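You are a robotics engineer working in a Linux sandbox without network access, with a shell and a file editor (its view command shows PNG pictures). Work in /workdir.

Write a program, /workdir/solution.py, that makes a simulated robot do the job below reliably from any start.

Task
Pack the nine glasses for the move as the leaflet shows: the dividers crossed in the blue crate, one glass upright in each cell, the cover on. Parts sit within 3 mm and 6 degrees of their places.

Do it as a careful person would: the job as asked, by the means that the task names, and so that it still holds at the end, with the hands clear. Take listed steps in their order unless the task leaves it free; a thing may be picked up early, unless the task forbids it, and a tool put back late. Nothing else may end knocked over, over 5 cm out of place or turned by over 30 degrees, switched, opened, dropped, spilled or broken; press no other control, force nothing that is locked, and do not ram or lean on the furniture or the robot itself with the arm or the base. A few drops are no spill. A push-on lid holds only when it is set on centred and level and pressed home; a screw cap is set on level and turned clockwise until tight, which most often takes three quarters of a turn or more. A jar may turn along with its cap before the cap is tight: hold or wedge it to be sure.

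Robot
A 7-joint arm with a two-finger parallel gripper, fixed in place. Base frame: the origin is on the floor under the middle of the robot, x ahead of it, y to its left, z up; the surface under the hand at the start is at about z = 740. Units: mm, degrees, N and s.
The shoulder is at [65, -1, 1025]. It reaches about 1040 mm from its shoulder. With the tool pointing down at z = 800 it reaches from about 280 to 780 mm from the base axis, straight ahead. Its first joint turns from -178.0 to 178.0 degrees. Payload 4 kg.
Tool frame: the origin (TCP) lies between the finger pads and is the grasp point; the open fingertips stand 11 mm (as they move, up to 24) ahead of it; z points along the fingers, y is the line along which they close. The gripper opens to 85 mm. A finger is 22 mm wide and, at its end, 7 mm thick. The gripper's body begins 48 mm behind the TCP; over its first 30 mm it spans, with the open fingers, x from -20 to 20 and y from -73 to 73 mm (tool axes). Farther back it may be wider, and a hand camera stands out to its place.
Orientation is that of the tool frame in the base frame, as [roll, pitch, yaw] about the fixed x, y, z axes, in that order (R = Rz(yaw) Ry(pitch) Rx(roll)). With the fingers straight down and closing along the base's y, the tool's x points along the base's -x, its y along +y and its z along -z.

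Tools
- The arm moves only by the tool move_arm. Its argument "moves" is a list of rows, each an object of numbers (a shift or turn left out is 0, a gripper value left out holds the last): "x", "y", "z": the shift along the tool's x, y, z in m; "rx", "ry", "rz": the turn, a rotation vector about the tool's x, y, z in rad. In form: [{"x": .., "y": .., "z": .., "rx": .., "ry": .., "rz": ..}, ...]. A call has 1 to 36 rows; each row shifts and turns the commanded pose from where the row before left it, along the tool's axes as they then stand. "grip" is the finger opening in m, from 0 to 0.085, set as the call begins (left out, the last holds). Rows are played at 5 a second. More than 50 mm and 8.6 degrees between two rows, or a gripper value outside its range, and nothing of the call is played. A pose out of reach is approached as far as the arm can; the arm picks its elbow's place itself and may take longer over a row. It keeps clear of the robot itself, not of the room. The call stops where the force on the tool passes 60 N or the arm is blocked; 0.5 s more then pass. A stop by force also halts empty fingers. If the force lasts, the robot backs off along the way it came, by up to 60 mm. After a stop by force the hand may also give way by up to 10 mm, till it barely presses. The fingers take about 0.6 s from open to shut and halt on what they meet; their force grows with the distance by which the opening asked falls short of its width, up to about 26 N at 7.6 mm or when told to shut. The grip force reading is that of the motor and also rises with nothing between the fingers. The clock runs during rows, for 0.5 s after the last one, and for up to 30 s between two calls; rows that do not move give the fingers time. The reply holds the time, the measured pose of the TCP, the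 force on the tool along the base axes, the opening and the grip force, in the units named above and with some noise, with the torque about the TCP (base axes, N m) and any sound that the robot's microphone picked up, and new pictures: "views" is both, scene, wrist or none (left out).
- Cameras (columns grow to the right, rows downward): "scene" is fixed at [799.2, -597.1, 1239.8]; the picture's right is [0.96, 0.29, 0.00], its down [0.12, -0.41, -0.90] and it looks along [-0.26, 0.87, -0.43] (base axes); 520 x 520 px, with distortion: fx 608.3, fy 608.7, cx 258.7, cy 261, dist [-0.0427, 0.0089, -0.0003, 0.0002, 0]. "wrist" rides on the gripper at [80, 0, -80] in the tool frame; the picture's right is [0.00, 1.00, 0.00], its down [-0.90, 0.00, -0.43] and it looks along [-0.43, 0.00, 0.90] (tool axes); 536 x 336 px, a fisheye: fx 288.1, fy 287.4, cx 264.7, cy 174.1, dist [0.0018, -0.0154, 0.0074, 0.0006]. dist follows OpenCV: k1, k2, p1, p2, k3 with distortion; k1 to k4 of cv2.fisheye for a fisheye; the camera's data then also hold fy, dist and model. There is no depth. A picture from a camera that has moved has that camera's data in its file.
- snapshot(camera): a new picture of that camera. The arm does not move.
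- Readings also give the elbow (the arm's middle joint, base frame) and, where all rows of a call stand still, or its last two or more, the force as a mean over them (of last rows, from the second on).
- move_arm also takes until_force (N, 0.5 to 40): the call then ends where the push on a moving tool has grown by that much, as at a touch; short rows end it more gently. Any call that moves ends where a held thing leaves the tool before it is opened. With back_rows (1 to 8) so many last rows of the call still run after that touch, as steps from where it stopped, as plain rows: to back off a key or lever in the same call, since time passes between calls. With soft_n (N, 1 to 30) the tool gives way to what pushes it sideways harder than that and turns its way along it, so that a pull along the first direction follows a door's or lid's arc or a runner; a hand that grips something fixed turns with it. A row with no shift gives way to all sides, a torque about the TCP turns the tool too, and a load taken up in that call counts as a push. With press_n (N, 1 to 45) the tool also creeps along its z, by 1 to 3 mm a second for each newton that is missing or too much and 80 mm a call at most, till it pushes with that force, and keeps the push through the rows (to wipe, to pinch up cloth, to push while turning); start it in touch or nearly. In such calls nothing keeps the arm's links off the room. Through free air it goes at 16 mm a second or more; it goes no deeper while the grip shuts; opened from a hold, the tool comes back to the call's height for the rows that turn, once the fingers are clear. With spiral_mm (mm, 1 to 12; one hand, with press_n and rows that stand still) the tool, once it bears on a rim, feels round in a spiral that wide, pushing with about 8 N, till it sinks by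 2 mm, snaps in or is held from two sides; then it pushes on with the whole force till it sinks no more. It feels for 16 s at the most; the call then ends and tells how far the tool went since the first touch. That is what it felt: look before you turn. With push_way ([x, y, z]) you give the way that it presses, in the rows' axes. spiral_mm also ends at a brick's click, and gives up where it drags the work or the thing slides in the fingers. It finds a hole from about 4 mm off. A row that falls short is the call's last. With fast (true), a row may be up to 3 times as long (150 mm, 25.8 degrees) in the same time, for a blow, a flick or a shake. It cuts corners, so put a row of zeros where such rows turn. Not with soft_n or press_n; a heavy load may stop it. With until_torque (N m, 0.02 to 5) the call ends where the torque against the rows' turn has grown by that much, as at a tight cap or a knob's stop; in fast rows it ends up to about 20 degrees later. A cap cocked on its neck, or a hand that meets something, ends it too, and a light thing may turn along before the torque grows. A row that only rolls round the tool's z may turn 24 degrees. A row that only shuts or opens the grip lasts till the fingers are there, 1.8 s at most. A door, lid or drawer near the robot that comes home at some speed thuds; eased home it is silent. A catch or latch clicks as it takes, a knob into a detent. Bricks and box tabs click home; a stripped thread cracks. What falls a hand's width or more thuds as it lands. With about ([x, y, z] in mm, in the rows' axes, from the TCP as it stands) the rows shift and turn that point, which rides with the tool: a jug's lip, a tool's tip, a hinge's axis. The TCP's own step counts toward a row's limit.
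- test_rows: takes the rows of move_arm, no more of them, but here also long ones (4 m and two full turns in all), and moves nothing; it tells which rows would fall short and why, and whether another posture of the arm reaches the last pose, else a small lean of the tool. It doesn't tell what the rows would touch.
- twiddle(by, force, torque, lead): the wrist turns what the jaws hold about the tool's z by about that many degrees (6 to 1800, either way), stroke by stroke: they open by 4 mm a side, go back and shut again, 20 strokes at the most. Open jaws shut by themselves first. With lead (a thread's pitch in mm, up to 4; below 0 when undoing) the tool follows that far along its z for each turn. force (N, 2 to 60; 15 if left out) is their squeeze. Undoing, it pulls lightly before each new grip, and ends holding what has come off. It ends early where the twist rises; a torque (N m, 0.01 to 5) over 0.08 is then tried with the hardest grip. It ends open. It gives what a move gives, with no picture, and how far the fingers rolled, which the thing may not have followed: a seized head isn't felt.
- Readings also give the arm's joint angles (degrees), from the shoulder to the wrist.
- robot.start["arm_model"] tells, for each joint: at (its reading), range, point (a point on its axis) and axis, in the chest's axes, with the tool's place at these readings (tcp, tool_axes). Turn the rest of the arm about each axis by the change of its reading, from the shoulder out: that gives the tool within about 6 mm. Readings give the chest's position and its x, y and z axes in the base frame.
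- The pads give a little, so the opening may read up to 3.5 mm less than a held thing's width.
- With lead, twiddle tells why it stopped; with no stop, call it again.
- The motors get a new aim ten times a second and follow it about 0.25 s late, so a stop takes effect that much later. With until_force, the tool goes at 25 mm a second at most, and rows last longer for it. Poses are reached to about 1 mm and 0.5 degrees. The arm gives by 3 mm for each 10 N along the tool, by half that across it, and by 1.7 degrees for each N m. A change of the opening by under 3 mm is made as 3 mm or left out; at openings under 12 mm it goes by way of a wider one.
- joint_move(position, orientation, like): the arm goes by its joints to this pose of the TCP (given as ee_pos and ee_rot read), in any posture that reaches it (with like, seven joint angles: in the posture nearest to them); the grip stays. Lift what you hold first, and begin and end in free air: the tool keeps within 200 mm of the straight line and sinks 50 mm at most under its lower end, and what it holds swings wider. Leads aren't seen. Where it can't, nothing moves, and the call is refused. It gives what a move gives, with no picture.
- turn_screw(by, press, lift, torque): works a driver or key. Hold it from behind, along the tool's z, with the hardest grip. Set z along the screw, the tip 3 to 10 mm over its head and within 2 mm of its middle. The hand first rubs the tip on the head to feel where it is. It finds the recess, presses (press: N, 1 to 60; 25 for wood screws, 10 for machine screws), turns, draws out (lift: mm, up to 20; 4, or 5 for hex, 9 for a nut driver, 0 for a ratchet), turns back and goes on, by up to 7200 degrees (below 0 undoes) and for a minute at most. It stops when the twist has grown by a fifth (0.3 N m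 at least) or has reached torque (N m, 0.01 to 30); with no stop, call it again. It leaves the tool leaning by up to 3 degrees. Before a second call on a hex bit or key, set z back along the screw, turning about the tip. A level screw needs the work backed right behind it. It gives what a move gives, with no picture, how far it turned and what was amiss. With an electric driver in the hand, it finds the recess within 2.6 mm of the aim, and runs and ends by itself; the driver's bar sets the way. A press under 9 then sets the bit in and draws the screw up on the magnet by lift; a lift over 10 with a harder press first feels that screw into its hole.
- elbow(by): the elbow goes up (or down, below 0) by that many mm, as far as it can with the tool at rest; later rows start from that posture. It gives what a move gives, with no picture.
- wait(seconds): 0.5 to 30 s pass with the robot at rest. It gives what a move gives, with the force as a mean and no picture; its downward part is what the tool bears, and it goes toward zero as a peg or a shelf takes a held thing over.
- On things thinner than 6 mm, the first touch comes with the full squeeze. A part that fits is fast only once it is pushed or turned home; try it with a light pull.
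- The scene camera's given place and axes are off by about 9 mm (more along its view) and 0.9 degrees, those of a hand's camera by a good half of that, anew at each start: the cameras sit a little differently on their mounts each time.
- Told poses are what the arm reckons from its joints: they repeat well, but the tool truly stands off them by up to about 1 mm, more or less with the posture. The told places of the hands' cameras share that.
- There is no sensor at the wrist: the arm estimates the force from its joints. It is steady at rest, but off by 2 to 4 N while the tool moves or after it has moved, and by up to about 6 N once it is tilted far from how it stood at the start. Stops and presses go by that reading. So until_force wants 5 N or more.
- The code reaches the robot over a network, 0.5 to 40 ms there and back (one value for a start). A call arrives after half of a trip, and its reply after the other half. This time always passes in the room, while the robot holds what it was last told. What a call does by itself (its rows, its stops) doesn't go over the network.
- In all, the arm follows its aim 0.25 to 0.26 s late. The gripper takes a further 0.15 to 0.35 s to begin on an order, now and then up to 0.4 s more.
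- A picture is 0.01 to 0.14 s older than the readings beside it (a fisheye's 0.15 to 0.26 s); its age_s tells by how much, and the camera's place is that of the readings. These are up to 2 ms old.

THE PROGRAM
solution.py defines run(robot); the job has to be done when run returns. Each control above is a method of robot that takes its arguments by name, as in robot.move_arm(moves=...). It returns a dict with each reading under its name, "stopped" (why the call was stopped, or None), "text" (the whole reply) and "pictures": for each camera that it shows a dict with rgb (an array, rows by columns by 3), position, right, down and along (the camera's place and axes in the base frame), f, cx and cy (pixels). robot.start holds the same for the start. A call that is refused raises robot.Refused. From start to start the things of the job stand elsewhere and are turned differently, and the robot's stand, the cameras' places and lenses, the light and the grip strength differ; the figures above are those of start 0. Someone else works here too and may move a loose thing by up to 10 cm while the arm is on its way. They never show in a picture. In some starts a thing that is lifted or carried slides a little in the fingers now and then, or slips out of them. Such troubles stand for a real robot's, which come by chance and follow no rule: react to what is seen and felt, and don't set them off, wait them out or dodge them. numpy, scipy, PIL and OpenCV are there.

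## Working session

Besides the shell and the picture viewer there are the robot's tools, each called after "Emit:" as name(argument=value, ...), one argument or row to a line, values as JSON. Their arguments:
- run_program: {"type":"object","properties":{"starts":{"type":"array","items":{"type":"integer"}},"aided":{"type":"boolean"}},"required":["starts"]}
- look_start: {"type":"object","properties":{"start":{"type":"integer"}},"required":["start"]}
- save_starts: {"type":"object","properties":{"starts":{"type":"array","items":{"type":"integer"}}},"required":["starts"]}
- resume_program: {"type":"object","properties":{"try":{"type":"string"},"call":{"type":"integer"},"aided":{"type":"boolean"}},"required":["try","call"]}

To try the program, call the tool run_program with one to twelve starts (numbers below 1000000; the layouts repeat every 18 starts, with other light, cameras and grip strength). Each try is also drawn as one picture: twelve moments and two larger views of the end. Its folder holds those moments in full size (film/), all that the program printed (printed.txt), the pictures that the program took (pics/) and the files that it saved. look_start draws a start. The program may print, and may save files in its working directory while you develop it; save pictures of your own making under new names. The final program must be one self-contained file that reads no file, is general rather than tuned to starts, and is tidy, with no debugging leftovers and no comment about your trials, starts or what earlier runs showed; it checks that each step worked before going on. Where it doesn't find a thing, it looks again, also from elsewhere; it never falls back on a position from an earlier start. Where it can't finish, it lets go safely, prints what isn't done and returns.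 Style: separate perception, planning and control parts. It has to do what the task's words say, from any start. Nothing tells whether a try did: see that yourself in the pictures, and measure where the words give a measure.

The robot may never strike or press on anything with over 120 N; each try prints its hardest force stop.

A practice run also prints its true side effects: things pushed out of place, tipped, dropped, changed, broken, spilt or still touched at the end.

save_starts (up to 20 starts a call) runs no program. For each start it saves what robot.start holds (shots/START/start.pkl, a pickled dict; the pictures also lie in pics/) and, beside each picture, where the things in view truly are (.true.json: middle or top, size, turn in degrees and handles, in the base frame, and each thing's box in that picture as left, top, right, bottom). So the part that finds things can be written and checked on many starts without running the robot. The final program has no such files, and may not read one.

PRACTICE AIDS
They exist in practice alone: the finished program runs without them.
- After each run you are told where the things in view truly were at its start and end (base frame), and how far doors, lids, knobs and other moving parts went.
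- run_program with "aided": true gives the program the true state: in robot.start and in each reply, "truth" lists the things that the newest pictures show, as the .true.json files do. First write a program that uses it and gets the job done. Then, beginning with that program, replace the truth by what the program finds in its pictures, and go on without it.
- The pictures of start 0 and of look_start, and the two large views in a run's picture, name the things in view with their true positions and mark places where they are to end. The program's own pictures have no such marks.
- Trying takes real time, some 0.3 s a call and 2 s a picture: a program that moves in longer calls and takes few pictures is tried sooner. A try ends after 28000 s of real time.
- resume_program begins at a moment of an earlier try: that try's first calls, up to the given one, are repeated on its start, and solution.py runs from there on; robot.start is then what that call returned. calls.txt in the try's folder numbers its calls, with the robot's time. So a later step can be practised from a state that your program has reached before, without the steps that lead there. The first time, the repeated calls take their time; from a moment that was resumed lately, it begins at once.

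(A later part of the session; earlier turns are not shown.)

```bash
cd /workdir/dev; cat parts/plan.py parts/control.py
```

```text
# --------------------------------------------------------------------------------------
# Planning: the places of the parts, and grasps that the arm can reach with room to spare
# --------------------------------------------------------------------------------------

# The places in the crate's frame. Each divider's place tells whether its slots point up; the cells go row by row.
DIVIDER_SEATS = [(level([0, 0, DIVIDER_HEIGHT / 2 - FLOOR_DEPTH], yaw) @ level([0, side * CELL_PITCH / 2, 0]), yaw == 0)
                 for yaw in (0, -90) for side in (1, -1)]
GLASS_SEATS = [level([i * GLASS_PITCH, j * GLASS_PITCH, GLASS_HEIGHT / 2 - FLOOR_DEPTH])
               for j in (1, 0, -1) for i in (-1, 0, 1)]
COVER_PLACE = level([0, 0, COVER_SEAT])


def lying_frame(divider, flip):
    """For a fallen divider: z out of its upper face, y towards its top edge or, flipped, towards the other."""
    y, z = divider.R[:, 2] * (-1 if flip else 1), divider.R[:, 1] * np.copysign(1, divider.R[2, 1])
    return Pose(np.column_stack([np.cross(y, z), y, z]), divider.p)


def lift(part, below, crate):
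    """How far a part has to rise for its underside, so far below its origin, to clear everything."""
    return max(crate.p[2] + CLEAR_HEIGHT + below - part.p[2], 30)


def glass_lift(glass, crate):
    return lift(glass, glass.p[2] - heights(glass)[0], crate)


def clearance(tool, opening, obstacles, crate):
    """The least room between the hand and the obstacle points or the ends of the bench."""
    boxes = hand_boxes(opening)
    local = tool.inverse()(obstacles)
    gaps = np.maximum(np.maximum(boxes[:, None, 0] - local, local - boxes[:, None, 1]), 0)
    corners = np.array([boxes[:, pick, [0, 1, 2]] for pick in np.ndindex(2, 2, 2)]).reshape(-1, 3)
    corners = (crate.inverse() @ tool)(corners)[:, :2]
    return min(np.linalg.norm(gaps, axis=-1).min(), (corners - BENCH_LOW).min(), (BENCH_HIGH - corners).min())


class Planner:
    """Chooses among tool poses by the arm's reach, the turn of its wrist and the room round the hand."""

    def __init__(self, start):
        model = start["arm_model"]
        joints = np.array(model["point"])
        self.shoulder = np.array(start["chest position"]) + [*joints[0, :2], joints[1, 2]]
        self.hand_length = np.linalg.norm(model["tcp"] - joints[5])
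        self.upper_arm, self.forearm = np.linalg.norm(joints[[3, 5]] - joints[[1, 3]], axis=1)

    def bearing(self, point):
        """Direction of a point as seen from the arm's first joint."""
        return angle_of(point - self.shoulder)

    def ahead(self, bearing, distance, height):
        """The point at this height that lies in this direction and at this distance from the arm's first joint."""
        return level(self.shoulder + distance * direction(bearing)).at_height(height).p

    def wrist_turn(self, tool):
        """How far the hand is turned from pointing its camera away from the robot."""
        return wrap(tool.heading - self.bearing(tool.p))

    def stretch(self, tool):
        return np.linalg.norm(tool.backed(self.hand_length).p - self.shoulder) / (self.upper_arm + self.forearm)

    def wrist_angles(self, tool):
        """The angles of the last three joints, from the hand back, with the elbow held up."""
        reach = tool.backed(self.hand_length).p - self.shoulder
        length = np.linalg.norm(reach)
        cosine = (length ** 2 + self.forearm ** 2 - self.upper_arm ** 2) / (2 * length * self.forearm)
        drop = np.arccos(np.clip(cosine, -1, 1))
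        forearm = tool_pose(reach, angle_of(reach), np.degrees(np.arccos(-reach[2] / length) - drop))
        return np.abs(Rotation.from_matrix(tool.R.T @ forearm.R).as_euler("ZYZ", degrees=True))

    def reachable(self, tool):
        roll, bend, twist = self.wrist_angles(tool)
        wrist_free = abs(self.wrist_turn(tool)) < 152 and roll < 170 and bend > 15 and twist < 115
        return wrist_free and 0.37 < self.stretch(tool) < 0.95

    def outwards(self, point, angle, period):
        """Of the headings that differ from an angle by whole periods, the one that points most away from the robot."""
        return self.bearing(point) + wrap(angle - self.bearing(point), period)

    def viewpoint(self, target, distance, heading, tilt, seat):
        """The tool pose from which the hand's camera looks at a point, drawn in as far as the reach asks."""
        tool = tool_pose(np.zeros(3), heading, tilt)
        tool = tool.shifted(target - (tool @ seat)([0, 0, distance]))
        for _ in range(30):
            if self.stretch(tool) > 0.93:
                tool = tool.shifted(-10 * direction(self.bearing(tool.p)))
            elif self.stretch(tool) < 0.42:
                tool = tool.shifted(10 * direction(self.bearing(tool.p)))
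        return tool

    def cost(self, tools, rise, opening=None, obstacles=None, crate=None):
        """How ill these poses suit the arm, if it also has to rise from them; infinite if they will not do."""
        if not all(self.reachable(tool) and self.reachable(tool.raised(rise)) for tool in tools):
            return np.inf
        room = 20 if obstacles is None else min(clearance(tool, opening, obstacles, crate) for tool in tools)
        if room < 2:
            return np.inf
        return 25 * max(12 - room, 0) + max(self.wrist_angles(tool) @ [0.5, 0, 0.3] for tool in tools)

    @staticmethod
    def cheapest(options):
        cost, choice = min(options, key=lambda option: option[0], default=(np.inf, None))
        return choice if np.isfinite(cost) else None

    def turned_seat(self, crate, seat, held, turns, hover):
        """Of the turns of a part that fill its place equally well, the one that suits the wrist."""
        seats = [seat @ level(np.zeros(3), turn) for turn in turns]
        return self.cheapest((self.cost([crate @ seat @ held.inverse()], hover), seat) for seat in seats)

    def divider_grasp(self, divider, obstacles, crate, opening=DIVIDER_OPENING, depths=(8, -4, -12)):
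        """By the top edge between the slots, as far towards one end as fits, so that the camera sees that end."""
        options = []
        for heading, tilt, depth in product((0, 180), TILTS, depths):
            point = (12 - tilt / 3) * direction(heading) + (DIVIDER_HEIGHT / 2 - depth) * UP
            grasp = divider @ tool_pose(point, heading, tilt)
            cost = self.cost([grasp], DIVIDER_RISE, opening, obstacles, crate)
            options.append((cost + 8 * tilt - 25 * depth, grasp))
        return self.cheapest(options)

    def righting(self, divider, obstacles, crate):
        """For a divider that leans on another: a way over that one's top on which the fingers tip it upright."""
        upright = level(divider([0, 0, -DIVIDER_HEIGHT / 2]), divider.yaw).raised(DIVIDER_HEIGHT / 2)
        grasp = self.divider_grasp(upright, obstacles, crate, depths=(-14,))
        near = np.linalg.norm((obstacles - divider([0, 0, DIVIDER_HEIGHT / 2]))[:, :2], axis=1) < 35
        tops = obstacles[near, 2].max(initial=crate.p[2] - RIM_HEIGHT + DIVIDER_HEIGHT)
        if grasp is None or divider.R[2, 2] < 0.6 or divider([0, 0, DIVIDER_HEIGHT / 2])[2] < tops + 3.5:
            return None
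        tips = grasp([(x, 0, fingertip(DIVIDER_OPENING)) for x in (-11, 11)])
        lowest = tops + 1.5 + grasp.p[2] - tips[:, 2].min()
        swings = [DIVIDER_HEIGHT * (unit(UP + s * (divider.R[:, 2] - UP)) - UP) for s in np.linspace(1, 0, 5)]
        return [grasp.shifted(swing).at_height(max(grasp.p[2] + swing[2], lowest)) for swing in swings]

    def steepening(self, divider, obstacles, crate):
        """For a divider that leans low on another: a way for the shut fingers that pushes its foot nearer."""
        foot, run = divider([0, 0, -DIVIDER_HEIGHT / 2]), DIVIDER_HEIGHT * divider.R[:, 2] * [1, 1, 0]
        if not 0.5 < divider.R[2, 2] < 0.9 or foot[2] < crate.p[2] - RIM_HEIGHT + 9:
            return None
        options = []
        for turn, tilt in product((90, 270), TILTS):
            beside = tool_pose(foot - 19 * unit(run) - 4 * UP, divider.yaw + turn, tilt).backed(fingertip(0))
            way = [beside, beside.shifted(run - 5 * unit(run))]
            options.append((self.cost(way, 50, 0, obstacles, crate) + 8 * tilt, way))
        return self.cheapest(options)

    def scooping(self, flat, cover, obstacles, crate):
        """For a divider that overhangs the cover: a grasp with a finger under it, and both poses once it stands."""
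        spot = cover.inverse()(flat([0, DIVIDER_HEIGHT / 2 - OVERHANG + 5, 0]))
        if spot[2] < -5 or np.abs(spot[:2]).max() < COVER_HALF:
            return None
        upright = level(flat([0, -DIVIDER_HEIGHT / 2, 0]), flat.yaw).at_height(cover.p[2] + DIVIDER_HEIGHT / 2)
        options = []
        for slope in (30, 40):
            edge = flat @ Pose(turn_by([slope - 90, 0, 0]), [0, DIVIDER_HEIGHT / 2, -DIVIDER_THICKNESS / 2])
            taken = edge @ level([0, 2.5 - SCOOP_OPENING / 2, -DIVIDER_HEIGHT / 2])
            if grasp := self.divider_grasp(taken, obstacles, crate, SCOOP_OPENING, depths=(-4.5,)):
                goal = upright @ taken.inverse() @ grasp
                cost = self.cost([grasp, grasp.backed(60), goal.raised(20)], 20, SCOOP_OPENING, obstacles, crate)
                options.append((cost + 5 * slope, (grasp, goal, upright)))
        return self.cheapest(options)

    def laying_out(self, flat, cover, obstacles, crate):
        """For a fallen divider: a grasp across its long edges, and the pose that lays it on an edge of the cover."""
        spot = [0, COVER_HALF + OVERHANG - DIVIDER_HEIGHT / 2, DIVIDER_THICKNESS / 2]
        places = [cover @ level(np.zeros(3), side) @ level(np.add(spot, [shift, 0, 0]))
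                  for side, shift in product((0, 90, 180, 270), (0, -35, 35))]
        places = [place for place in places if self.scooping(place, cover, obstacles, crate)]
        options = []
        for place, heading, tilt in product(places, (0, 180), range(0, 45, 6)):
            tip = [0, 0, 11 * np.sin(np.radians(tilt)) - DIVIDER_THICKNESS / 2 - 0.5 - tilt / 12]
            grip = tool_pose(tip, heading, tilt).backed(fingertip(DIVIDER_HEIGHT))
            cost = max(self.cost([flat @ grip], lift(flat, 5, crate), FLAT_OPENING, obstacles, crate),
                       self.cost([place @ grip], 45, FLAT_OPENING, obstacles, crate))
            options.append((cost + 8 * tilt + np.linalg.norm(place.p - cover.p), (flat @ grip, place @ grip)))
        return self.cheapest(options) if flat.R[2, 2] > 0.85 else None

    def dragging(self, flat, obstacles, crate):
        """For a fallen divider that lies close to something: a way for the shut fingers that drags it clear."""
        beside = level(flat.p, flat.yaw).inverse()(obstacles)
        beside = beside[np.abs(beside[:, 0]) < 40, 1]
        shift = max(range(-25, 26, 5), key=lambda y: np.abs(beside - y).min(initial=50) - abs(y) / 10)
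        options = []
        for turn, tilt in product((0, 90, 180, 270), TILTS):
            press = tool_pose(flat.p, flat.yaw + turn, tilt).backed(fingertip(0))
            way = [press, press.shifted(shift * direction(flat.yaw + 90))]
            options.append((self.cost(way, 50, 0, obstacles, crate) + 8 * tilt, way))
        return self.cheapest(options) if shift else None

    def glass_grasp(self, glass, seat, obstacles, crate):
        """By the mouth, just under the rim, with the fingers where the neighbours leave most room."""
        frame, rise = glass_pose(glass.p, glass.R[:, 2], crate.R[:, 0]), glass_lift(glass, crate)
        options = []
        for tilt in TILTS:
            grip = tool_pose([0, 0, GLASS_HEIGHT / 2 - 12 + tilt / 9], 0, tilt).backed(10)
            if self.turned_seat(crate, seat, grip.inverse(), DIAGONALS, GLASS_HOVER + 10) is not None:
                for turn in np.arange(0, 360, 7.5):
                    grasp = frame @ level(np.zeros(3), turn) @ grip
                    cost = self.cost([grasp], rise, GLASS_OPENING, obstacles, crate)
                    options.append((cost + 5 * tilt + 3 * np.linalg.norm(grasp.lean), grasp))
        return self.cheapest(options)

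    def standing_up(self, glass, obstacles, crate):
        """For a glass that lies on the stage: a slanted grasp, and its upright pose after a quarter turn."""
        on_stage = np.all(np.abs(crate.inverse()(glass.p)[:2] - STAGE_MIDDLE) < STAGE_HALF)
        if not on_stage or stands(glass) or perched(glass, crate.p[2] - RIM_HEIGHT):
            return None
        heading = angle_of(-glass.R[:, 2])
        grasp = tool_pose(glass([4, 0, 8]), heading, 48)
        upright = level(glass.p, heading).at_height(crate.p[2] - RIM_HEIGHT + GLASS_HEIGHT / 2)
        tools = [grasp, upright @ glass.inverse() @ grasp]
        tools += [tool.backed(60) for tool in tools]
        return (grasp, upright) if np.isfinite(self.cost(tools, 20, GLASS_OPENING, obstacles, crate)) else None

    def stage_places(self, obstacles, crate):
        """Free places to lay a glass down, with how ill each suits: best is one where it can then be stood up."""
        height = crate.p[2] - RIM_HEIGHT + (GLASS_RADIUS + GLASS_FOOT) / 2
        places = []
        for shift, turn in product(product((0, 60, -60, 90), (0, -50, 50, -100, 100)), (0, 20, -20, 90, -90)):
            place = lying_pose(crate([*(STAGE_MIDDLE + shift), 0]), crate.yaw + turn).at_height(height)
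            beside = np.abs(place.inverse()(obstacles)[:, 1:]) - (GLASS_RADIUS, GLASS_HEIGHT / 2)
            room = np.linalg.norm(np.maximum(beside, 0), axis=1).min()
            if room > 10:
                ready = self.standing_up(place, obstacles, crate) is not None
                places.append((place, np.abs(shift).sum() / 10 + abs(turn) + 5 * max(35 - room, 0) + 400 * (not ready)))
        return sorted(places, key=lambda item: item[1])

    def bringing_over(self, glass, obstacles, crate):
        """For a lying or leaning glass: a grasp across it or by its ends, its opening, and a place to lay it down."""
        if abs(glass.R[2, 2]) > 0.95:
            return None
        frame, rise = glass @ lying_pose(np.zeros(3), 0).inverse(), glass_lift(glass, crate)
        across = [(shift, turn, tilt, GLASS_OPENING - 4)
                  for shift, turn, tilt in product((0, -20, 20), (0, 180), TILTS + (30, 42))]
        by_ends = [(0, turn, tilt, END_OPENING) for turn, tilt in product((90, 270), TILTS)]
        places, options = self.stage_places(obstacles, crate), []
        for shift, turn, tilt, opening in across + by_ends:
            grasp = frame @ tool_pose([shift, 0, 0], turn, tilt).backed(10)
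            taking, lean = self.cost([grasp], rise, opening, obstacles, crate), np.linalg.norm(grasp.lean)
            if np.isfinite(taking) and lean < 45:
                awkward = 5 * tilt + 3 * lean + 5 * abs(shift) + 150 * (opening == END_OPENING)
                for place, extra in places[:30]:
                    laying = self.cost([place @ glass.inverse() @ grasp], 70, opening, obstacles, crate)
                    options.append((max(taking, laying) + awkward + extra, (grasp, opening, place)))
        return self.cheapest(options)

    def cover_grasp(self, cover, crate):
        """By the knob, with the fingers leaning outwards as far as the reach asks."""
        heading, rise = self.bearing(cover.p) - cover.yaw, lift(cover, COVER_HEIGHT, crate)
        for tilt in range(0, 50, 5):
            grasp = cover @ tool_pose([0, 0, KNOB_HEIGHT + min(tilt / 10, 2)], heading, tilt)
            if self.stretch(grasp.raised(rise)) < 0.93:
                return grasp
        return None
# --------------------------------------------------------------------------------------
# Control: the arm
# --------------------------------------------------------------------------------------

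class Setback(Exception):
    """A step did not go as planned; it may be tried again."""


class Arm:
    """Moves the tool to poses given in the base frame, and takes pictures."""

    def __init__(self, robot, planner):
        self.robot, self.planner = robot, planner
        self.note(robot.start)
        self.seat = self.pose.inverse() @ told_pose(robot.start["pictures"]["wrist"])
        self.mount = np.zeros(6)
        self.width = None

    def note(self, reply):
        self.pose = Pose(Rotation.from_euler("xyz", reply["ee_rot"], degrees=True).as_matrix(), reply["ee_pos"])
        self.opening = reply["opening"]
        self.joints = reply["joint angles"]
        self.stopped = reply["stopped"]

    @property
    def contorted(self):
        """Whether the shoulder has swung far round, the elbow far down or the wrist has flipped over."""
        swing = wrap(self.joints[0] - self.planner.bearing(self.pose.p))
        return abs(swing) > 90 or abs(self.joints[2]) > 100 or self.joints[5] < 12

    def unwind(self, height):
        """Takes the empty hand up to a height, and the arm into its plain posture: elbow up, wrist untwisted."""
        self.rise(height)
        bearing = self.planner.bearing(self.pose.p)
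        home = self.planner.ahead(bearing, 400, height)
        with suppress(self.robot.Refused):
            self.note(self.robot.joint_move(position=home.tolist(), orientation=[180.0, 0.0, bearing],
                                            like=[bearing, *PLAIN_POSTURE]))

    def rows(self, start, goal, step):
        """Rows from one pose to another; the hand turns the way that its last joint allows.

        With a part in it, the hand's lean turns along, so that the part stays level. Empty, it leans
        over by the shortest way, which keeps the wrist from straightening.
        """
        planner = self.planner
        wound = planner.wrist_turn(start)
        if abs(wound) > 160:
            wound = self.joints[6] + wrap(wound - self.joints[6])
        turn = planner.wrist_turn(goal) - wound + wrap(planner.bearing(goal.p) - planner.bearing(start.p))
        swing = 0 if self.width is None else turn
        lean = turn_z(-swing) @ goal.lean - start.lean
        count = int(max(np.linalg.norm(goal.p - start.p) / step, (abs(turn) + np.linalg.norm(lean)) / 7.5)) + 1
        weights = np.ones(count) if count < 3 else np.r_[0.5, np.ones(count - 1), 0.5]
        rows, last = [], start
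        for s in np.cumsum(weights) / weights.sum():
            upright = tool_pose(start.p + s * (goal.p - start.p), start.heading + s * turn)
            pose = Pose(turn_by(turn_z(s * swing) @ (start.lean + s * lean)) @ upright.R, upright.p)
            change = last.inverse() @ pose
            values = np.r_[change.p / 1000, Rotation.from_matrix(change.R).as_rotvec()]
            rows.append(dict(zip(("x", "y", "z", "rx", "ry", "rz"), map(float, values))))
            last = pose
        return rows

    def play(self, goals, step, rest, **options):
        """Goes through the poses in straight lines; tells whether the move was stopped."""
        rows, last = [], self.pose
        for goal in goals:
            rows += self.rows(last, goal, step)
            last = goal
        rows += [{"x": 0.0}] * rest
        for first in range(0, len(rows), 36):
            self.note(self.robot.move_arm(moves=rows[first:first + 36], **options))
            if self.stopped:
                break
        stopped = self.stopped
        if self.width is not None:
            if stopped:
                self.note(self.robot.wait(seconds=0.5))
            if self.opening < self.width - min(self.width / 2, 6):
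                self.width = None
                raise Setback("the part slipped out of the fingers")
        return bool(stopped)

    def move(self, *goals, step=40.0, rest=2, **options):
        if self.play(goals, step, rest, **options):
            raise Setback("a move through free air was stopped")

    def touch(self, goal):
        """Goes slowly towards a pose; tells whether it met something."""
        return self.play([goal], 5.0, 0, until_force=8)

    def settle(self, goal, tolerance=0.3):
        """Goes to a pose nearby and trims away what the tool is still off it."""
        for _ in range(4):
            error = self.pose.inverse() @ goal
            if np.linalg.norm(error.p) < tolerance and error.angle < tolerance:
                return
            self.move(goal, step=20.0)
        if np.linalg.norm(self.pose.p - goal.p) > 2:
            raise Setback("the arm cannot reach the pose")

    def rise(self, height):
        if self.pose.p[2] < height - 5:
            self.move(self.pose.at_height(height), step=25.0, rest=0)

    def travel(self, goal, height, opening=None):
        """Goes to a pose by way of a safe height."""
        self.rise(height)
        way = [goal.at_height(height)] if goal.p[2] < height - 5 else []
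        self.move(*way, goal, rest=3, **({} if opening is None else {"grip": opening / 1000}))

    def open(self, opening):
        self.width = None
        self.move(rest=1, grip=opening / 1000)
        self.move()

    def shut(self, width):
        """Shuts the fingers on a part of about this width."""
        self.open(0.0)
        if not -min(width / 2, 4) < self.opening - width < 3:
            raise Setback("the fingers did not close on the part")
        self.width = self.opening

    def view(self, camera="wrist"):
        return View(self.robot.snapshot(camera=camera)["pictures"][camera], self.seat, self.opening, self.mount)
```

```bash
cd /workdir/dev; sed -n 1,300p parts/job.py
```

```text
# --------------------------------------------------------------------------------------
# Control: the job
# --------------------------------------------------------------------------------------

class GiveUp(Exception):
    """A step failed again and again."""


def need(condition, trouble):
    if not condition:
        raise Setback(trouble)


def fitted(fit, least, trouble):
    need(fit.match > least, trouble)
    return fit.pose


class Job:
    """Packs the crate step by step, and keeps what is known of the things on the bench."""

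    def __init__(self, robot):
        self.planner = Planner(robot.start)
        self.arm = Arm(robot, self.planner)
        self.crate = self.cover = self.origin = self.divider_spot = None
        self.dividers, self.seated, self.glasses, self.packed = [], [], [], {}
        self.attempt = 0
        self.steps = [("readying the arm", partial(self.arm.unwind, self.rim + HOME_HEIGHT)),
                      ("finding the crate", self.locate_crate)]
        self.steps += [(f"divider {k + 1}", partial(self.set_divider, *seat)) for k, seat in enumerate(DIVIDER_SEATS)]
        self.steps += [(f"glass {k + 1}", partial(self.pack_glass, k)) for k in range(len(GLASS_SEATS))]
        self.steps += [("checking the cells", self.check_cells), ("the cover", self.put_cover)]

    def work(self):
        """Takes the steps in their order; one that meets a setback is tried again, with a fresh look."""
        while self.steps:
            name, step = self.steps[0]
            for self.attempt in range(10):
                try:
                    step()
                    break
                except Setback as setback:
                    print(f"{name}: {setback}")
                    self.let_go()
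            else:
                raise GiveUp(name)
            self.steps.pop(0)

    @property
    def rim(self):
        return TABLE_GUESS + BOARD_THICKNESS + RIM_HEIGHT if self.crate is None else self.crate.p[2]

    @property
    def board(self):
        return self.rim - RIM_HEIGHT

    @property
    def all_dividers(self):
        return self.seated + [divider for divider, _ in self.dividers]

    @property
    def all_glasses(self):
        return self.glasses + list(self.packed.values())

    def obstacles(self, but=None):
        """Points on the things that the hand has to keep off."""
        things = [(CRATE, self.crate), (CRATE_WALLS, self.crate)] + [(GLASS, glass) for glass in self.all_glasses]
        things += [(DIVIDER, divider) for divider in self.all_dividers]
        if self.cover is not None:
            things += [(COVER, self.cover), (KNOB, self.cover)]
        return np.concatenate([pose(solid.points[::3 if solid in (GLASS, DIVIDER) else 1])
                               for solid, pose in things if pose is not but])

    # Looking round

    def go(self, goal, opening):
        """Takes the empty hand to a pose, over everything on the bench."""
        if self.arm.contorted:
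            self.arm.unwind(self.rim + HOME_HEIGHT)
        top = max([self.rim + CLEAR_HEIGHT] + [heights(glass)[1] for glass in self.glasses])
        self.arm.travel(goal, top + 35, opening)
        return self.arm.view()

    def look(self, target, distance, heading, tilt=25):
        """A view of a point; each new attempt at a step takes it from a little elsewhere."""
        aside = 10 * min(self.attempt, 3) * direction(140 * self.attempt)
        return self.go(self.planner.viewpoint(target + aside, distance, heading, tilt, self.arm.seat), END_OPENING)

    def look_down(self, spots, distance=300):
        return [self.look(self.crate([x, y, 0]), distance, self.crate.yaw + 90) for x, y in spots]

    def search_crate(self):
        """Looks for the crate where the fixed camera shows blue, and else all over the bench."""
        spots = [spot_crate(self.arm.view("scene"), self.rim)]
        spots += [self.planner.ahead(bearing, 520, self.rim) for bearing in (0, 45, 90, -45)]
        for spot in spots:
            for _ in range(2):
                if spot is not None:
                    view = self.look(spot, 330, self.planner.bearing(spot))
                    crate = find_crate(view, self.rim)
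                    if crate is not None:
                        return crate, view
                    spot = spot_crate(view, self.rim)
        raise Setback("the crate is not in sight")

    def locate_crate(self):
        """Finds the crate and the side of its rack, calibrates the hand's camera and surveys the bench."""
        crate, overview = self.search_crate()
        bearing = self.planner.bearing(crate.p)
        views = [overview] + [self.look(crate.p + aside * direction(bearing + 90), distance, bearing + turn, tilt)
                              for turn, distance, tilt, aside in CALIBRATION_VIEWS]
        right = bearing - 90 + wrap(crate.yaw - bearing, 90)
        for turn in (0, 180, 90, -90):
            self.crate = level(crate.p, right + turn)
            rack = self.look_down(RACK_SPOTS)
            self.arm.mount, self.crate, matches = calibrate(views + rack, self.crate)
            need(np.median(matches) > 0.7, "the views of the crate do not agree")
            rack.append(overview)
            self.dividers = [(divider, slots_up(rack, divider)) for divider in find_dividers(rack, self.crate)]
            if len(self.dividers) >= 4:
                self.note_bench(rack + self.look_down(BENCH_SPOTS))
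                return
        raise Setback("the dividers are not in sight")

    def note_bench(self, views):
        self.glasses = find_glasses(views, self.crate)
        self.cover = find_cover(views, self.crate)

    def check_crate(self):
        """A view of the crate from above, in which it is found anew."""
        view, = self.look_down([(0, -20)], 260)
        crate = refit_crate([view], self.crate) or find_crate(view, self.rim) or self.search_crate()[0]
        self.crate = level(crate.p, self.crate.yaw + wrap(crate.yaw - self.crate.yaw, 90)).at_height(self.rim)
        return view

    # Taking and putting down

    def surround(self, grasp, opening, rise):
        """Goes round a part with the open fingers."""
        self.origin = grasp, opening, rise
        self.arm.settle(grasp.backed(min(np.linalg.norm(grasp.p - self.arm.pose.p), 50)), 0.6)
        need(not self.arm.touch(grasp), "the fingers met something on their way to the part")

    def carry(self, goal):
        self.arm.travel(goal, self.arm.pose.p[2] + self.origin[2])

    def align(self, seat, held, hover, measure, in_crate=True):
        """Steers the held part over its seat; gives the tool pose at which it will sit there."""
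        for _ in range(3):
            view = self.arm.view()
            if in_crate:
                crate = refit_crate([view], self.crate)
                need(crate is not None, "the crate is not where it was")
                self.crate = crate
            part = fitted(measure([view], view.tool @ held), 0.3, "the part does not sit in the fingers as it did")
            held = view.tool.inverse() @ part
            goal = self.crate @ seat @ part.inverse() @ self.arm.pose
            error = self.arm.pose.inverse() @ goal.raised(hover)
            self.arm.settle(goal.raised(hover))
            if np.linalg.norm(error.p) < 3 and error.angle < 2:
                break
        return goal

    def lower(self, goal, slide):
        """Lowers the held part until it rests, and lets go; it may have slid down in the fingers by up to slide."""
        self.arm.touch(goal.raised(-6))
        if self.arm.pose.p[2] - goal.p[2] > 3:
            self.arm.move(self.arm.pose.raised(4))
            self.arm.touch(goal.raised(-6))
        need(self.arm.pose.p[2] - goal.p[2] < slide, "the part does not go all the way down")
        self.arm.open(self.origin[1])

    def let_go(self):
        """Puts back what the hand holds, or else sets it down where it is, and draws the hand back."""
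        arm = self.arm
        if arm.width is not None:
            grasp, _, rise = self.origin
            with suppress(Setback):
                arm.travel(grasp.raised(min(rise, 60)), grasp.p[2] + rise)
        if arm.width is not None:
            with suppress(Setback):
                arm.touch(arm.pose.at_height(self.origin[0].p[2] - 4))
        with suppress(Setback):
            if self.origin is not None and arm.opening < self.origin[1] - 3:
                arm.open(self.origin[1])
            if arm.pose.p[2] < self.rim + CLEAR_HEIGHT + 30:
                arm.move(arm.pose.backed(50), step=20.0)

    # The dividers

    def divider_in(self, seat):
        """The divider in or near a place, seen from straight above and from the side, and whether it sits there."""
        place = self.crate @ seat
        heading = self.planner.outwards(place.p, place.yaw, 180)
        fit = fit_divider_top([self.look(place([0, aside, 0]), 220, heading, 10) for aside in (0, 80)], place)
        if fit.match < 0.45:
            return None, False
        error = place.inverse() @ fit.pose
        return fit.pose, np.linalg.norm(error.p) < 3 and error.angle < 3

    def search_divider(self):
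        """Looks for a divider in any attitude: where the last one was handled, then at the crate and at the rack."""
        self.dividers = [item for item in self.dividers if on_edge(item[0])]
        for spot in (self.divider_spot, self.crate([40, 0, 0]), self.crate([200, 0, 0])):
            if spot is not None and len(self.all_dividers) < len(DIVIDER_SEATS):
                x, y, _ = self.crate.inverse()(spot)
                views = self.look_down([(x - 110, y - 45), (x, y), (x + 110, y - 45)], 260)
                if stray := find_stray_divider(views, spot, self.all_dividers, self.board):
                    self.dividers.append((stray, slots_up(views, stray)))
                    return

    def fetch_divider(self, up):
        """Takes a divider with its slots up or down; gives how it sits in the hand."""
        for _ in range(5):
            if held := self.advance_divider(up):
                return held
            self.search_divider()
        raise Setback("the divider does not come to stand")

    def advance_divider(self, up):
        """Brings a fallen divider a step on, or else takes a standing one; gives None if none is held yet."""
        order = sorted(self.dividers, key=lambda item: (on_edge(item[0]), np.linalg.norm(item[0].p - self.crate.p)))
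        if order and not on_edge(order[0][0]):
            self.search_cover()
        for divider, slots in order:
            around = self.obstacles(but=divider), self.crate
            flat = lying_frame(divider, flip=slots != up)
            if on_edge(divider):
                if slots == up and (grasp := self.planner.divider_grasp(divider, *around)):
                    return self.grip_divider(divider, grasp, up)
            elif way := self.planner.steepening(divider, *around):
                return self.push_divider(divider, way)
            elif way := self.planner.righting(divider, *around):
                return self.right_divider(divider, way)
            elif plan := self.planner.scooping(flat, self.cover, *around):
                return self.scoop_divider(divider, *plan)
            elif plan := self.planner.laying_out(flat, self.cover, *around):
                return self.lay_out_divider(divider, *plan)
            elif way := self.planner.dragging(flat, *around):
                return self.drag_divider(divider, way)
        raise Setback("no divider that can be taken is in sight")

    def approach_divider(self, divider, grasp, opening, back):
        """Goes to just before a divider, whose place is not known from then on; gives a view of it."""
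        self.dividers = [item for item in self.dividers if item[0] is not divider]
        self.divider_spot = divider.p
        return self.go(grasp.backed(back), opening)

    def grip_divider(self, divider, grasp, up):
        """Takes a standing divider and sets it level, which frees it if it was wedged."""
        view = self.approach_divider(divider, grasp, DIVIDER_OPENING, 90)
        seen = fitted(fit_divider([view], divider), 0.6, "the divider has moved")
        if not self.attempt:
            need(slots_up([view], seen, 0.83) == up, "the divider's slots do not point as they did")
        self.surround(seen @ divider.inverse() @ grasp, DIVIDER_OPENING, DIVIDER_RISE)
        self.arm.shut(DIVIDER_THICKNESS)
        held = self.arm.pose.inverse() @ seen
        levelled = level(seen.p, seen.yaw).raised(DIVIDER_LENGTH / 2 * abs(seen.R[2, 0]))
        self.arm.move(levelled @ held.inverse(), step=10.0)
        return held

    def right_divider(self, divider, way):
        """Tips a leaning divider upright and leaves it standing."""
        self.approach_divider(divider, way[0], DIVIDER_OPENING, 50)
        self.surround(way[0], DIVIDER_OPENING, 0)
        self.arm.move(*way[1:], step=2.0)
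        self.arm.open(0.0)
        self.arm.open(DIVIDER_OPENING)
        self.arm.move(self.arm.pose.backed(50), step=20.0)

    def push_divider(self, divider, way):
        """Pushes the foot of a leaning divider along with the shut fingers."""
        self.approach_divider(divider, way[0], 0.0, 60)
        self.surround(way[0], 0.0, 0)
        self.arm.touch(way[1])
        self.arm.move(way[0], way[0].backed(60), step=20.0)

    def drag_divider(self, divider, way):
        """Presses the shut fingers on a fallen divider and drags it along."""
        self.approach_divider(divider, way[0], 0.0, 40)
        need(self.arm.touch(way[0].backed(-8)), "the divider has moved")
        self.arm.move(self.arm.pose.shifted(way[1].p - way[0].p), step=2.0, press_n=5)
        self.arm.move(self.arm.pose.backed(50), step=20.0)

    def surround_flat(self, divider, grasp, opening, rise):
        view = self.approach_divider(divider, grasp, opening, 60)
        seen = fitted(fit_flat_divider([view], divider), 0.4, "the divider has moved")
        self.surround(seen @ divider.inverse() @ grasp, opening, rise)

    def lay_out_divider(self, divider, grasp, goal):
        """Takes a fallen divider across its long edges and lays it on the cover, with its top edge overhanging."""
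        self.surround_flat(divider, grasp, FLAT_OPENING, lift(divider, 5, self.crate))
        self.arm.shut(DIVIDER_HEIGHT)
        self.carry(goal.raised(45))
        fit = fit_cover([self.arm.view()], self.cover, (4, 4, 0, 0, 0, 3), (12, 5, 2))
        goal = fitted(fit, 0.22, "the cover has moved") @ self.cover.inverse() @ goal
        self.divider_spot = goal.p
        self.arm.settle(goal.raised(15))
        self.lower(goal, 10)
        self.arm.move(self.arm.pose.backed(50), step=20.0)
```

```bash
cd /workdir/dev; sed -n 300,600p parts/job.py; cat inj9.py debug.py
```

```text
        self.arm.move(self.arm.pose.backed(50), step=20.0)

    def scoop_divider(self, divider, grasp, goal, upright):
        """Lifts the overhanging edge of a divider on one finger, stands it on the cover and takes it deeper."""
        self.surround_flat(divider, grasp, SCOOP_OPENING, 70)
        self.arm.move(self.arm.pose.raised(8), step=3.0)
        self.arm.shut(DIVIDER_THICKNESS)
        self.arm.move(self.arm.pose.raised(25), goal.raised(35), step=15.0)
        self.arm.settle(goal.raised(35))
        need(self.arm.touch(goal.raised(-6)), "the divider does not come to stand on the cover")
        self.arm.open(DIVIDER_OPENING)
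        self.surround(self.arm.pose.at_height(upright.p[2] + DIVIDER_HEIGHT / 2 - 8), DIVIDER_OPENING, 50)
        self.arm.shut(DIVIDER_THICKNESS)
        return self.arm.pose.inverse() @ upright

    def set_divider(self, seat, up):
        """Puts a divider into its place in the crate, unless one already sits there."""
        if self.attempt:
            self.check_crate()
            divider, seated = self.divider_in(seat)
            if seated:
                self.seated.append(divider)
                return
            if divider is None:
                self.search_divider()
            else:
                self.dividers.append((divider, up))
        held = self.fetch_divider(up)

        seat = self.planner.turned_seat(self.crate, seat, held, (0, 180), DIVIDER_RISE)
        need(seat is not None, "the divider's place is out of reach")
        self.carry((self.crate @ seat @ held.inverse()).raised(DIVIDER_HOVER))
        self.lower(self.align(seat, held, DIVIDER_HOVER, fit_divider), 14)
        self.arm.move(self.arm.pose.backed(50), step=20.0, rest=0)
        divider, seated = self.divider_in(seat)
        need(seated, "the divider does not sit in its place")
        self.seated.append(divider)

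    # The glasses

    def replace_glass(self, old, *new):
        self.glasses = [glass for glass in self.glasses if glass is not old] + list(new)

    def close_in(self, glass, grasp, opening, back):
        """Goes to just before a grasp and finds the glass there; gives None if it lies the other way round."""
        view = self.go(grasp.backed(back), opening)
        fit = fit_glass([view], glass, self.board, 6, (12, 5, 2), trust=0.12)
        seen = fitted(fit, 0.55 if stands(glass) else 0.4, "the glass has moved")
        self.replace_glass(glass, seen)
        need(not unknown_glass(view, self.all_glasses, seen.p), "another glass has come near")
        return seen if seen.R[:, 2] @ glass.R[:, 2] > 0 else None

    def recount(self):
        """Looks anew which cells hold a glass, and where the other glasses are."""
        view = self.check_crate()
        fits = {cell: fit_rim([view], self.crate @ seat) for cell, seat in enumerate(GLASS_SEATS)}
        self.packed = {cell: fit.pose for cell, fit in fits.items() if fit.match > 0.55 - 0.25 * (cell in self.packed)}
        self.note_bench([view] + self.look_down(BENCH_SPOTS))
        for x in (0, -200, 200, -400):
            if len(self.all_glasses) < len(GLASS_SEATS):
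                self.search_glass(self.crate([x, 0, 30]))

    def search_glass(self, spot):
        """Looks from all sides for a glass that is perched on other things."""
        bearing = self.planner.bearing(spot)
        views = [self.look(spot, 240, bearing + turn, tilt) for turn, tilt in ALL_ROUND_VIEWS]
        if glass := find_perched_glass(views, spot, self.all_glasses, self.board):
            self.glasses.append(glass)

    def pack_glass(self, cell):
        if self.attempt:
            self.recount()
        if cell in self.packed:
            self.centre_glass(self.check_crate(), cell)
        else:
            self.fill_cell(cell)

    def fill_cell(self, cell):
        for _ in range(6):
            if self.advance_glass(cell):
                return
        raise Setback("the glass does not come to stand")

    def advance_glass(self, cell):
        """Packs a standing glass, or else brings a lying one a step on; tells whether the cell is filled.

        A perched glass is in the way of the others, and comes first.
        """
        glasses = [glass for glass in self.glasses if perched(glass, self.board)] or self.glasses
        for glass in sorted(glasses, key=lambda pose: (not stands(pose), np.linalg.norm(pose.p - self.crate.p))):
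            around = self.obstacles(but=glass), self.crate
            if stands(glass) and (grasp := self.planner.glass_grasp(glass, GLASS_SEATS[cell], *around)):
                self.insert_glass(glass, grasp, cell)
                return True
            if plan := self.planner.standing_up(glass, *around):
                return self.stand_up(glass, *plan)
            if plan := self.planner.bringing_over(glass, *around):
                return self.bring_over(glass, *plan)
        raise Setback("no glass that can be taken is in sight")

    def take_glass(self, glass, grasp, opening, width, rise):
        """Goes round a glass, makes sure that it is still there and shuts the fingers."""
        self.surround(grasp, opening, rise)
        seen = fitted(fit_resting_glass([self.arm.view()], glass), 0.2, "the glass is not between the fingers")
        need(np.linalg.norm(seen.p - glass.p) < 6, "the glass has moved")
        self.arm.shut(width)

    def hold_glass(self, guess):
        """Where a glass that has not been lifted yet sits in the fingers that have shut on it."""
        view = self.arm.view()
        seen = fitted(fit_resting_glass([view], guess), 0.18, "the glass is not between the fingers")
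        return view.tool.inverse() @ seen

    def insert_glass(self, glass, grasp, cell):
        """Takes a standing glass and sets it into a cell."""
        seen = self.close_in(glass, grasp, GLASS_OPENING, 50)
        rise = glass_lift(seen, self.crate)
        self.take_glass(seen, grasp.shifted(seen.p - glass.p), GLASS_OPENING, 2 * GLASS_RADIUS, rise)
        held = self.hold_glass(glass_pose(seen.p, seen.R[:, 2], grasp.R[:, 0]))
        self.replace_glass(seen)

        seat = self.planner.turned_seat(self.crate, GLASS_SEATS[cell], held, DIAGONALS, GLASS_HOVER)
        need(seat is not None, "the cell is out of reach")
        self.carry((self.crate @ seat @ held.inverse()).raised(GLASS_HOVER))
        self.lower(self.align(seat, held, GLASS_HOVER, fit_held_glass), 15)
        self.arm.move(self.arm.pose.backed(75), rest=3)
        self.centre_glass(self.arm.view(), cell)

    def note_cell(self, views, cell, least=0.5):
        """Finds the glass in a cell; gives the shift that would take it to the middle."""
        place = self.crate @ GLASS_SEATS[cell]
        self.packed[cell] = fitted(fit_rim(views, place), least, "no glass stands in the cell")
        return place.p - self.packed[cell].p

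    def centre_glass(self, view, cell):
        """Checks a glass in its cell, and sets it nearer to the middle if it is off."""
        for tolerance in (1.6, 1.6, 2.0, np.inf):
            self.crate = refit_crate([view], self.crate) or self.crate
            if np.linalg.norm(self.note_cell([view], cell)) < tolerance:
                return
            view = self.shift_glass(cell)

    def shift_glass(self, cell):
        """Lifts a glass off the floor of its cell and sets it down in the middle; gives a view of it there."""
        glass = self.packed[cell]
        grasp = self.planner.glass_grasp(glass, GLASS_SEATS[cell], self.obstacles(but=glass), self.crate)
        need(grasp is not None, "there is no room to take the glass again")
        self.crate = refit_crate([self.go(grasp.backed(75), GLASS_OPENING)], self.crate) or self.crate
        self.surround(grasp, GLASS_OPENING, 10)
        self.arm.shut(2 * GLASS_RADIUS)
        goal = self.arm.pose.shifted(self.note_cell([self.arm.view()], cell, 0.15))
        self.arm.move(self.arm.pose.raised(5), step=10.0)
        self.arm.settle(goal.raised(5))
        self.lower(goal, 15)
        self.arm.move(self.arm.pose.backed(75), rest=3)
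        return self.arm.view()

    def bring_over(self, glass, grasp, opening, place):
        """Lays a lying glass on the free stage beside the crate, with its mouth towards the crate."""
        seen = self.close_in(glass, grasp, opening, 70)
        if seen is not None:
            width = GLASS_HEIGHT if opening == END_OPENING else GLASS_RADIUS + GLASS_FOOT
            self.take_glass(seen, seen @ glass.inverse() @ grasp, opening, width, glass_lift(seen, self.crate))
            goal = place @ glass.inverse() @ grasp
            self.carry(goal.raised(20))
            self.lower(goal, 15)
            self.arm.move(self.arm.pose.backed(50), step=20.0)
            self.replace_glass(seen, place)

    def stand_up(self, glass, grasp, upright):
        """Takes a lying glass aslant, turns it by a quarter turn and stands it where it lay."""
        seen = self.close_in(glass, grasp, GLASS_OPENING, 60)
        if seen is not None:
            self.take_glass(seen, seen @ glass.inverse() @ grasp, GLASS_OPENING, GLASS_RADIUS + GLASS_FOOT, 45)
            held = self.hold_glass(seen)
            self.carry((upright @ held.inverse()).raised(15))
            self.lower(self.align(self.crate.inverse() @ upright, held, 15, fit_held_glass, in_crate=False), 15)
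            self.arm.move(self.arm.pose.backed(60), step=20.0)
            self.replace_glass(seen, upright)

    def check_cells(self):
        """Looks at the filled crate from both sides; packs a cell that is empty and centres a glass that is off."""
        if self.attempt:
            self.recount()
        for cell in range(len(GLASS_SEATS)):
            if cell not in self.packed:
                self.fill_cell(cell)
        views = [self.look(self.crate.p, 230, self.planner.bearing(self.crate.p) + turn) for turn in (-90, 90)]
        self.crate = refit_crate(views, self.crate) or self.crate
        shifts = [self.note_cell(views, cell) for cell in range(len(GLASS_SEATS))]
        for cell, shift in enumerate(shifts):
            if np.linalg.norm(shift) > 2.2:
                self.centre_glass(self.shift_glass(cell), cell)

    # The cover

    def cover_offset(self):
        """Looks across the crate from two corners; tells how the cover sits off its place, if it is there."""
        heading = self.planner.outwards(self.crate.p, self.crate.yaw + 45, 90)
        views = [self.look(self.crate.p, 300, heading + turn, -10) for turn in (-90, 90)]
        self.crate = refit_crate(views, self.crate, 0.15) or self.crate
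        fit = fit_cover(views, self.crate @ COVER_PLACE, (3, 3, 3, 2, 2, 3), (10, 5, 2))
        if fit.match < 0.5:
            return None
        self.cover = fit.pose
        return (self.crate @ COVER_PLACE).inverse() @ fit.pose

    def search_cover(self):
        near = (300, -60) if self.cover is None else self.crate.inverse()(self.cover.p)[:2]
        self.cover = (find_cover(self.look_down([np.add(near, shift) for shift in ((-70, 0), (70, 0))]), self.crate)
                      or find_cover(self.look_down(BENCH_SPOTS + RACK_SPOTS), self.crate))
        need(self.cover is not None, "the cover is not in sight")

    def take_cover(self):
        """Takes the cover by its knob; gives how it sits in the hand."""
        grasp = self.planner.cover_grasp(self.cover, self.crate)
        need(grasp is not None, "the cover is out of reach")
        view = self.go(grasp.backed(45), KNOB_OPENING)
        seen = fitted(fit_cover([view], self.cover, (6, 6, 2, 1, 1, 5), (12, 5, 2)), 0.5, "the cover has moved")
        rise = lift(seen, COVER_HEIGHT, self.crate)
        self.surround(seen @ self.cover.inverse() @ grasp, KNOB_OPENING, rise)
        self.arm.shut(2 * KNOB_RADIUS)
        return self.arm.pose.inverse() @ seen

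    def put_cover(self):
        """Sets the cover on the crate, checks how it sits and sets it right if it is off."""
        offset = self.cover_offset() if self.attempt else None
        if offset is None or offset.p[2] > 6:
            if self.attempt or self.cover is None:
                self.search_cover()
            held = self.take_cover()
            seat = self.planner.turned_seat(self.crate, COVER_PLACE, held, (0, 90, 180, 270), COVER_HOVER)
            need(seat is not None, "the cover's place is out of reach")
            self.carry((self.crate @ seat @ held.inverse()).raised(COVER_HOVER))
            self.lower(self.align(seat, held, COVER_HOVER, fit_held_cover, in_crate=False), 10)
            self.arm.move(self.arm.pose.backed(60), step=20.0)
            offset = self.cover_offset()
        for tolerance in (1.5, 1.8, 2.2):
            need(offset is not None and offset.p[2] < 3, "the cover does not sit on the crate")
            if np.linalg.norm(offset.p[:2]) < tolerance and offset.angle < 3:
                return
            self.shift_cover(self.crate @ COVER_PLACE @ self.cover.inverse())
            offset = self.cover_offset()
        need(offset is not None and np.linalg.norm(offset.p) < 3, "the cover does not sit on the crate")

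    def shift_cover(self, change):
        """Lifts the cover off its ledge and sets it down again, moved by a small change."""
        self.take_cover()
        grasp = self.origin[0]
        self.arm.move(grasp.raised(6), step=10.0)
        self.arm.settle((change @ grasp).raised(6))
        self.lower(change @ grasp, 10)
        self.arm.move(self.arm.pose.backed(60), step=20.0)


def run(robot):
    """Packs the crate; where that cannot be finished, lets go and tells what is left."""
    job = Job(robot)
    try:
        job.work()
        print("The crate is packed.")
    except (GiveUp, robot.Refused):
        with suppress(robot.Refused):
            job.let_go()
        print("Not done:", ", ".join(name for name, _ in job.steps))
_carry = Job.carry
def loose_truth(job):
    ci = job.crate.inverse()
    return [t for t in STATE['truth'] if 'juice' in t['name'] and not (t['tilt'] < 2 and round(t['centre'][2]) in (779, 791, 796)) and not (t['tilt'] in (88, 89, 90, 91) and round(t['centre'][2]) in (764, 776))]
def drop_carry(self, goal):
    arm = self.arm; rng = STATE.setdefault('rng', np.random.default_rng(int(abs(arm.mount[0]) * 1e6)))
    name = self.steps[0][0]
    if name.startswith('glass') and sys._getframe(1).f_code.co_name == 'insert_glass' and ('drop', name) not in STATE:
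        STATE['drop', name] = 1
        if rng.uniform() < 0.55:
            up = arm.pose.raised(self.origin[2]); arm.move(up, step=25.0); g = goal.at_height(up.p[2]); d = np.linalg.norm(g.p - up.p)
            fs = [f for f in np.linspace(0, 1, 100) if np.abs(self.crate.inverse()(up.p + f * (g.p - up.p))[:2]).max() < 115 and (1 - f) * d > 10]
            f = max(rng.choice(fs) - 15 / d, 0)
            arm.move(tool_pose(up.p + f * (g.p - up.p), up.heading + f * (self.planner.wrist_turn(g) - self.planner.wrist_turn(up) + self.planner.bearing(g.p) - self.planner.bearing(up.p))))
            arm.width = None; arm.move(g, grip=0.056, step=20.0)
            print('DROP', name, self.crate.inverse()(up.p + f * (g.p - up.p))[:2].round())
            raise Setback('injected drop')
    _carry(self, goal)
Job.carry = drop_carry
_find = find_perched_glass
def find_perched_glass(views, near, others, board):
    job = STATE['job']; g = _find(views, near, others, board); ci = job.crate.inverse()
    LOG[-1]['others'] = [(o.R, o.p) for o in others]; LOG[-1]['near'] = near
    print('  found', None if g is None else (ci(g.p).round(), round(np.degrees(np.arccos(g.R[2, 2]))), round(angle_of(g.R[:, 2]))), 'truth', [(ci(t['centre']).round(), t['tilt'], t['yaw']) for t in loose_truth(job)])
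    STATE['ns'] = STATE.get('ns', 0) + (g is None)
    if STATE['ns'] > 5 or job.attempt > 4: raise GiveUp()
    return g
Job.put_cover = lambda self: None


# ---- development wrapper (never part of the final program) ----
import pickle, sys, traceback, builtins
np.set_printoptions(precision=1, suppress=True, linewidth=200)
OUT, LOG, STATE = [], [], {}
def print(*a):
    OUT.append(' '.join(map(str, a))); builtins.print(*a)
def note(*a):
    OUT.append('    ' + ' '.join(map(str, a)))
def stack():
    f, names = sys._getframe(2), []
    while f:
        if isinstance(f.f_locals.get('self'), Job) and f.f_code.co_name[0] != '<': names.append(f.f_code.co_name)
        f = f.f_back
    return '/'.join(names[::-1][1:])
class Spy:
    def __init__(self, robot): self.r, self.start, self.Refused, self.seen = robot, robot.start, robot.Refused, {}
    def __getattr__(self, name):
        def call(**k):
            rep = getattr(self.r, name)(**k); arm = STATE['job'].arm; STATE['n'] = STATE.get('n', 0) + 1
            STATE['truth'] = rep.get('truth', [])
            if name == 'snapshot':
                pic = dict(rep['pictures'][k['camera']]); job = STATE['job']
                pic['rgb'] = cv2.imencode('.png', pic['rgb'])[1]
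                LOG.append(dict(tag=stack(), pic=pic, truth=rep.get('truth'), R=arm.pose.R, p=arm.pose.p, opening=arm.opening, seat=(arm.seat.R, arm.seat.p), mount=arm.mount,
                                crate=None if job.crate is None else (job.crate.R, job.crate.p), call=STATE['n']))
                q = STATE.get('q', [0] * 7); m = job.planner.wrist_angles(arm.pose); LOG[-1]['q'] = q
                note(f"#{len(LOG) - 1} call {STATE['n']} {stack()}", f'JOINTS {q} model {m[::-1]}' if np.abs(np.abs(q[4:]) - m[::-1]).max() > 25 or abs(q[6]) > 155 or q[5] < 12 else '')
            else:
                if name == 'joint_move': note('UNWIND', STATE.get('q'), '->', rep['joint angles'], rep['ee_pos'])
                if rep['stopped'] or 'until_force' in k or rep.get('sound') or 'sound' in rep['text']:
                    note(f"call {STATE['n']} t={rep['time_s']} {stack()} p={rep['ee_pos']} F={rep['wrist_force']} op={rep['opening']} stop={str(rep['stopped'])[:60]} {rep.get('sound', '')}")
                elif 'short' in rep['text'] or 'reach' in rep['text']: note(f"call {STATE['n']} {stack()} SHORT", rep['text'].replace('\n', ' ')[200:700])
                STATE['q'] = rep['joint angles']; STATE.setdefault('elbows', []).append(rep['elbow']); STATE['t0'] = STATE.get('t', 0)
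                if rep['time_s'] - STATE['t0'] > 1.5 + 0.25 * len(k.get('moves', [])) + (9 if 'until_force' in k else 0): note(f"call {STATE['n']} SLOW {rep['time_s'] - STATE['t0']:.1f} rows {len(k.get('moves', []))}")
                STATE['j7'] = max(STATE.get('j7', 0), abs(rep['joint angles'][6])) if STATE['n'] > 3 else 0; STATE['t'] = rep['time_s']
            return rep
        return call
_fitted = fitted
def fitted(fit, least, trouble):
    near = min(STATE['truth'], key=lambda t: np.linalg.norm(t['centre'] - fit.pose.p), default=None)
    e = STATE['job'].crate.inverse() @ fit.pose
    note(f"  fit {fit.match:.2f} [{trouble[:22]}] in crate {e.p} up {np.degrees(e.R[2, :2])}", '' if near is None else f"- truth {fit.pose.p - near['centre']} tilt {near['tilt']}")
    return _fitted(fit, least, trouble)
_top = fit_divider_top
def fit_divider_top(views, guess):
    f = _top(views, guess); e = guess.inverse() @ f.pose; note(f'  top {f.match:.2f} {e.p} {e.angle:.1f}'); return f
_run = run
def run(robot):
    init = Job.__init__
    def spy_init(self, r): STATE['job'] = self; init(self, r)
    Job.__init__ = spy_init
    nb = Job.note_bench
    def spy_bench(self, views):
        nb(self, views); c = self.crate.inverse()
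        note('crate', self.crate.p, round(self.crate.yaw, 2), 'mount', self.arm.mount, 'cover', None if self.cover is None else c(self.cover.p), 'dividers', [(int(c(d.p)[0]), u) for d, u in self.dividers])
        note('glasses', len(self.glasses), [(*c(g.p)[:2].round().astype(int).tolist(), 'up' if stands(g) else int(angle_of(g.R[:, 2]))) for g in self.glasses])
    Job.note_bench = spy_bench
    try: _run(Spy(robot))
    except Exception: print(traceback.format_exc())
    finally:
        E = STATE['job'].crate.inverse()(STATE['elbows']); print('elbow', E.min(0).round(), 'time', STATE.get('t'), 'j7', STATE.get('j7'), 'pics', len(LOG))
        pickle.dump(LOG, open('log.pkl', 'wb')); open('out.txt', 'w').write('\n'.join(OUT))
_off = Job.cover_offset
def spy_offset(self):
    o = _off(self); T = {t['name']: np.array(t['centre']) for t in STATE['truth']}
    tr = turn_z(-self.crate.yaw) @ (T['crate cover'] - T['glass crate']) if 'crate cover' in T and 'glass crate' in T else None
    note('  COVER', None if o is None else (o.p, round(o.angle, 1)), 'truth', tr); return o
Job.cover_offset = spy_offset
_cell = Job.note_cell
def spy_cell(self, views, cell, *a):
    s = _cell(self, views, cell, *a); T = [np.array(t['centre']) for t in STATE['truth'] if t['name'] == 'glass crate']
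    G = [np.array(t['centre']) for t in STATE['truth'] if 'juice' in t['name']]
    if T and G:
        w = level(T[0], self.crate.yaw)(GLASS_SEATS[cell].p); e = (min(G, key=lambda g: np.linalg.norm((g - w)[:2])) - w)[:2]
        note(f'  CELL {cell} views {len(views) * (not a)} seen {-s[:2]} {np.linalg.norm(s):.1f} true {e} {np.linalg.norm(e):.1f}')
    return s
Job.note_cell = spy_cell
```

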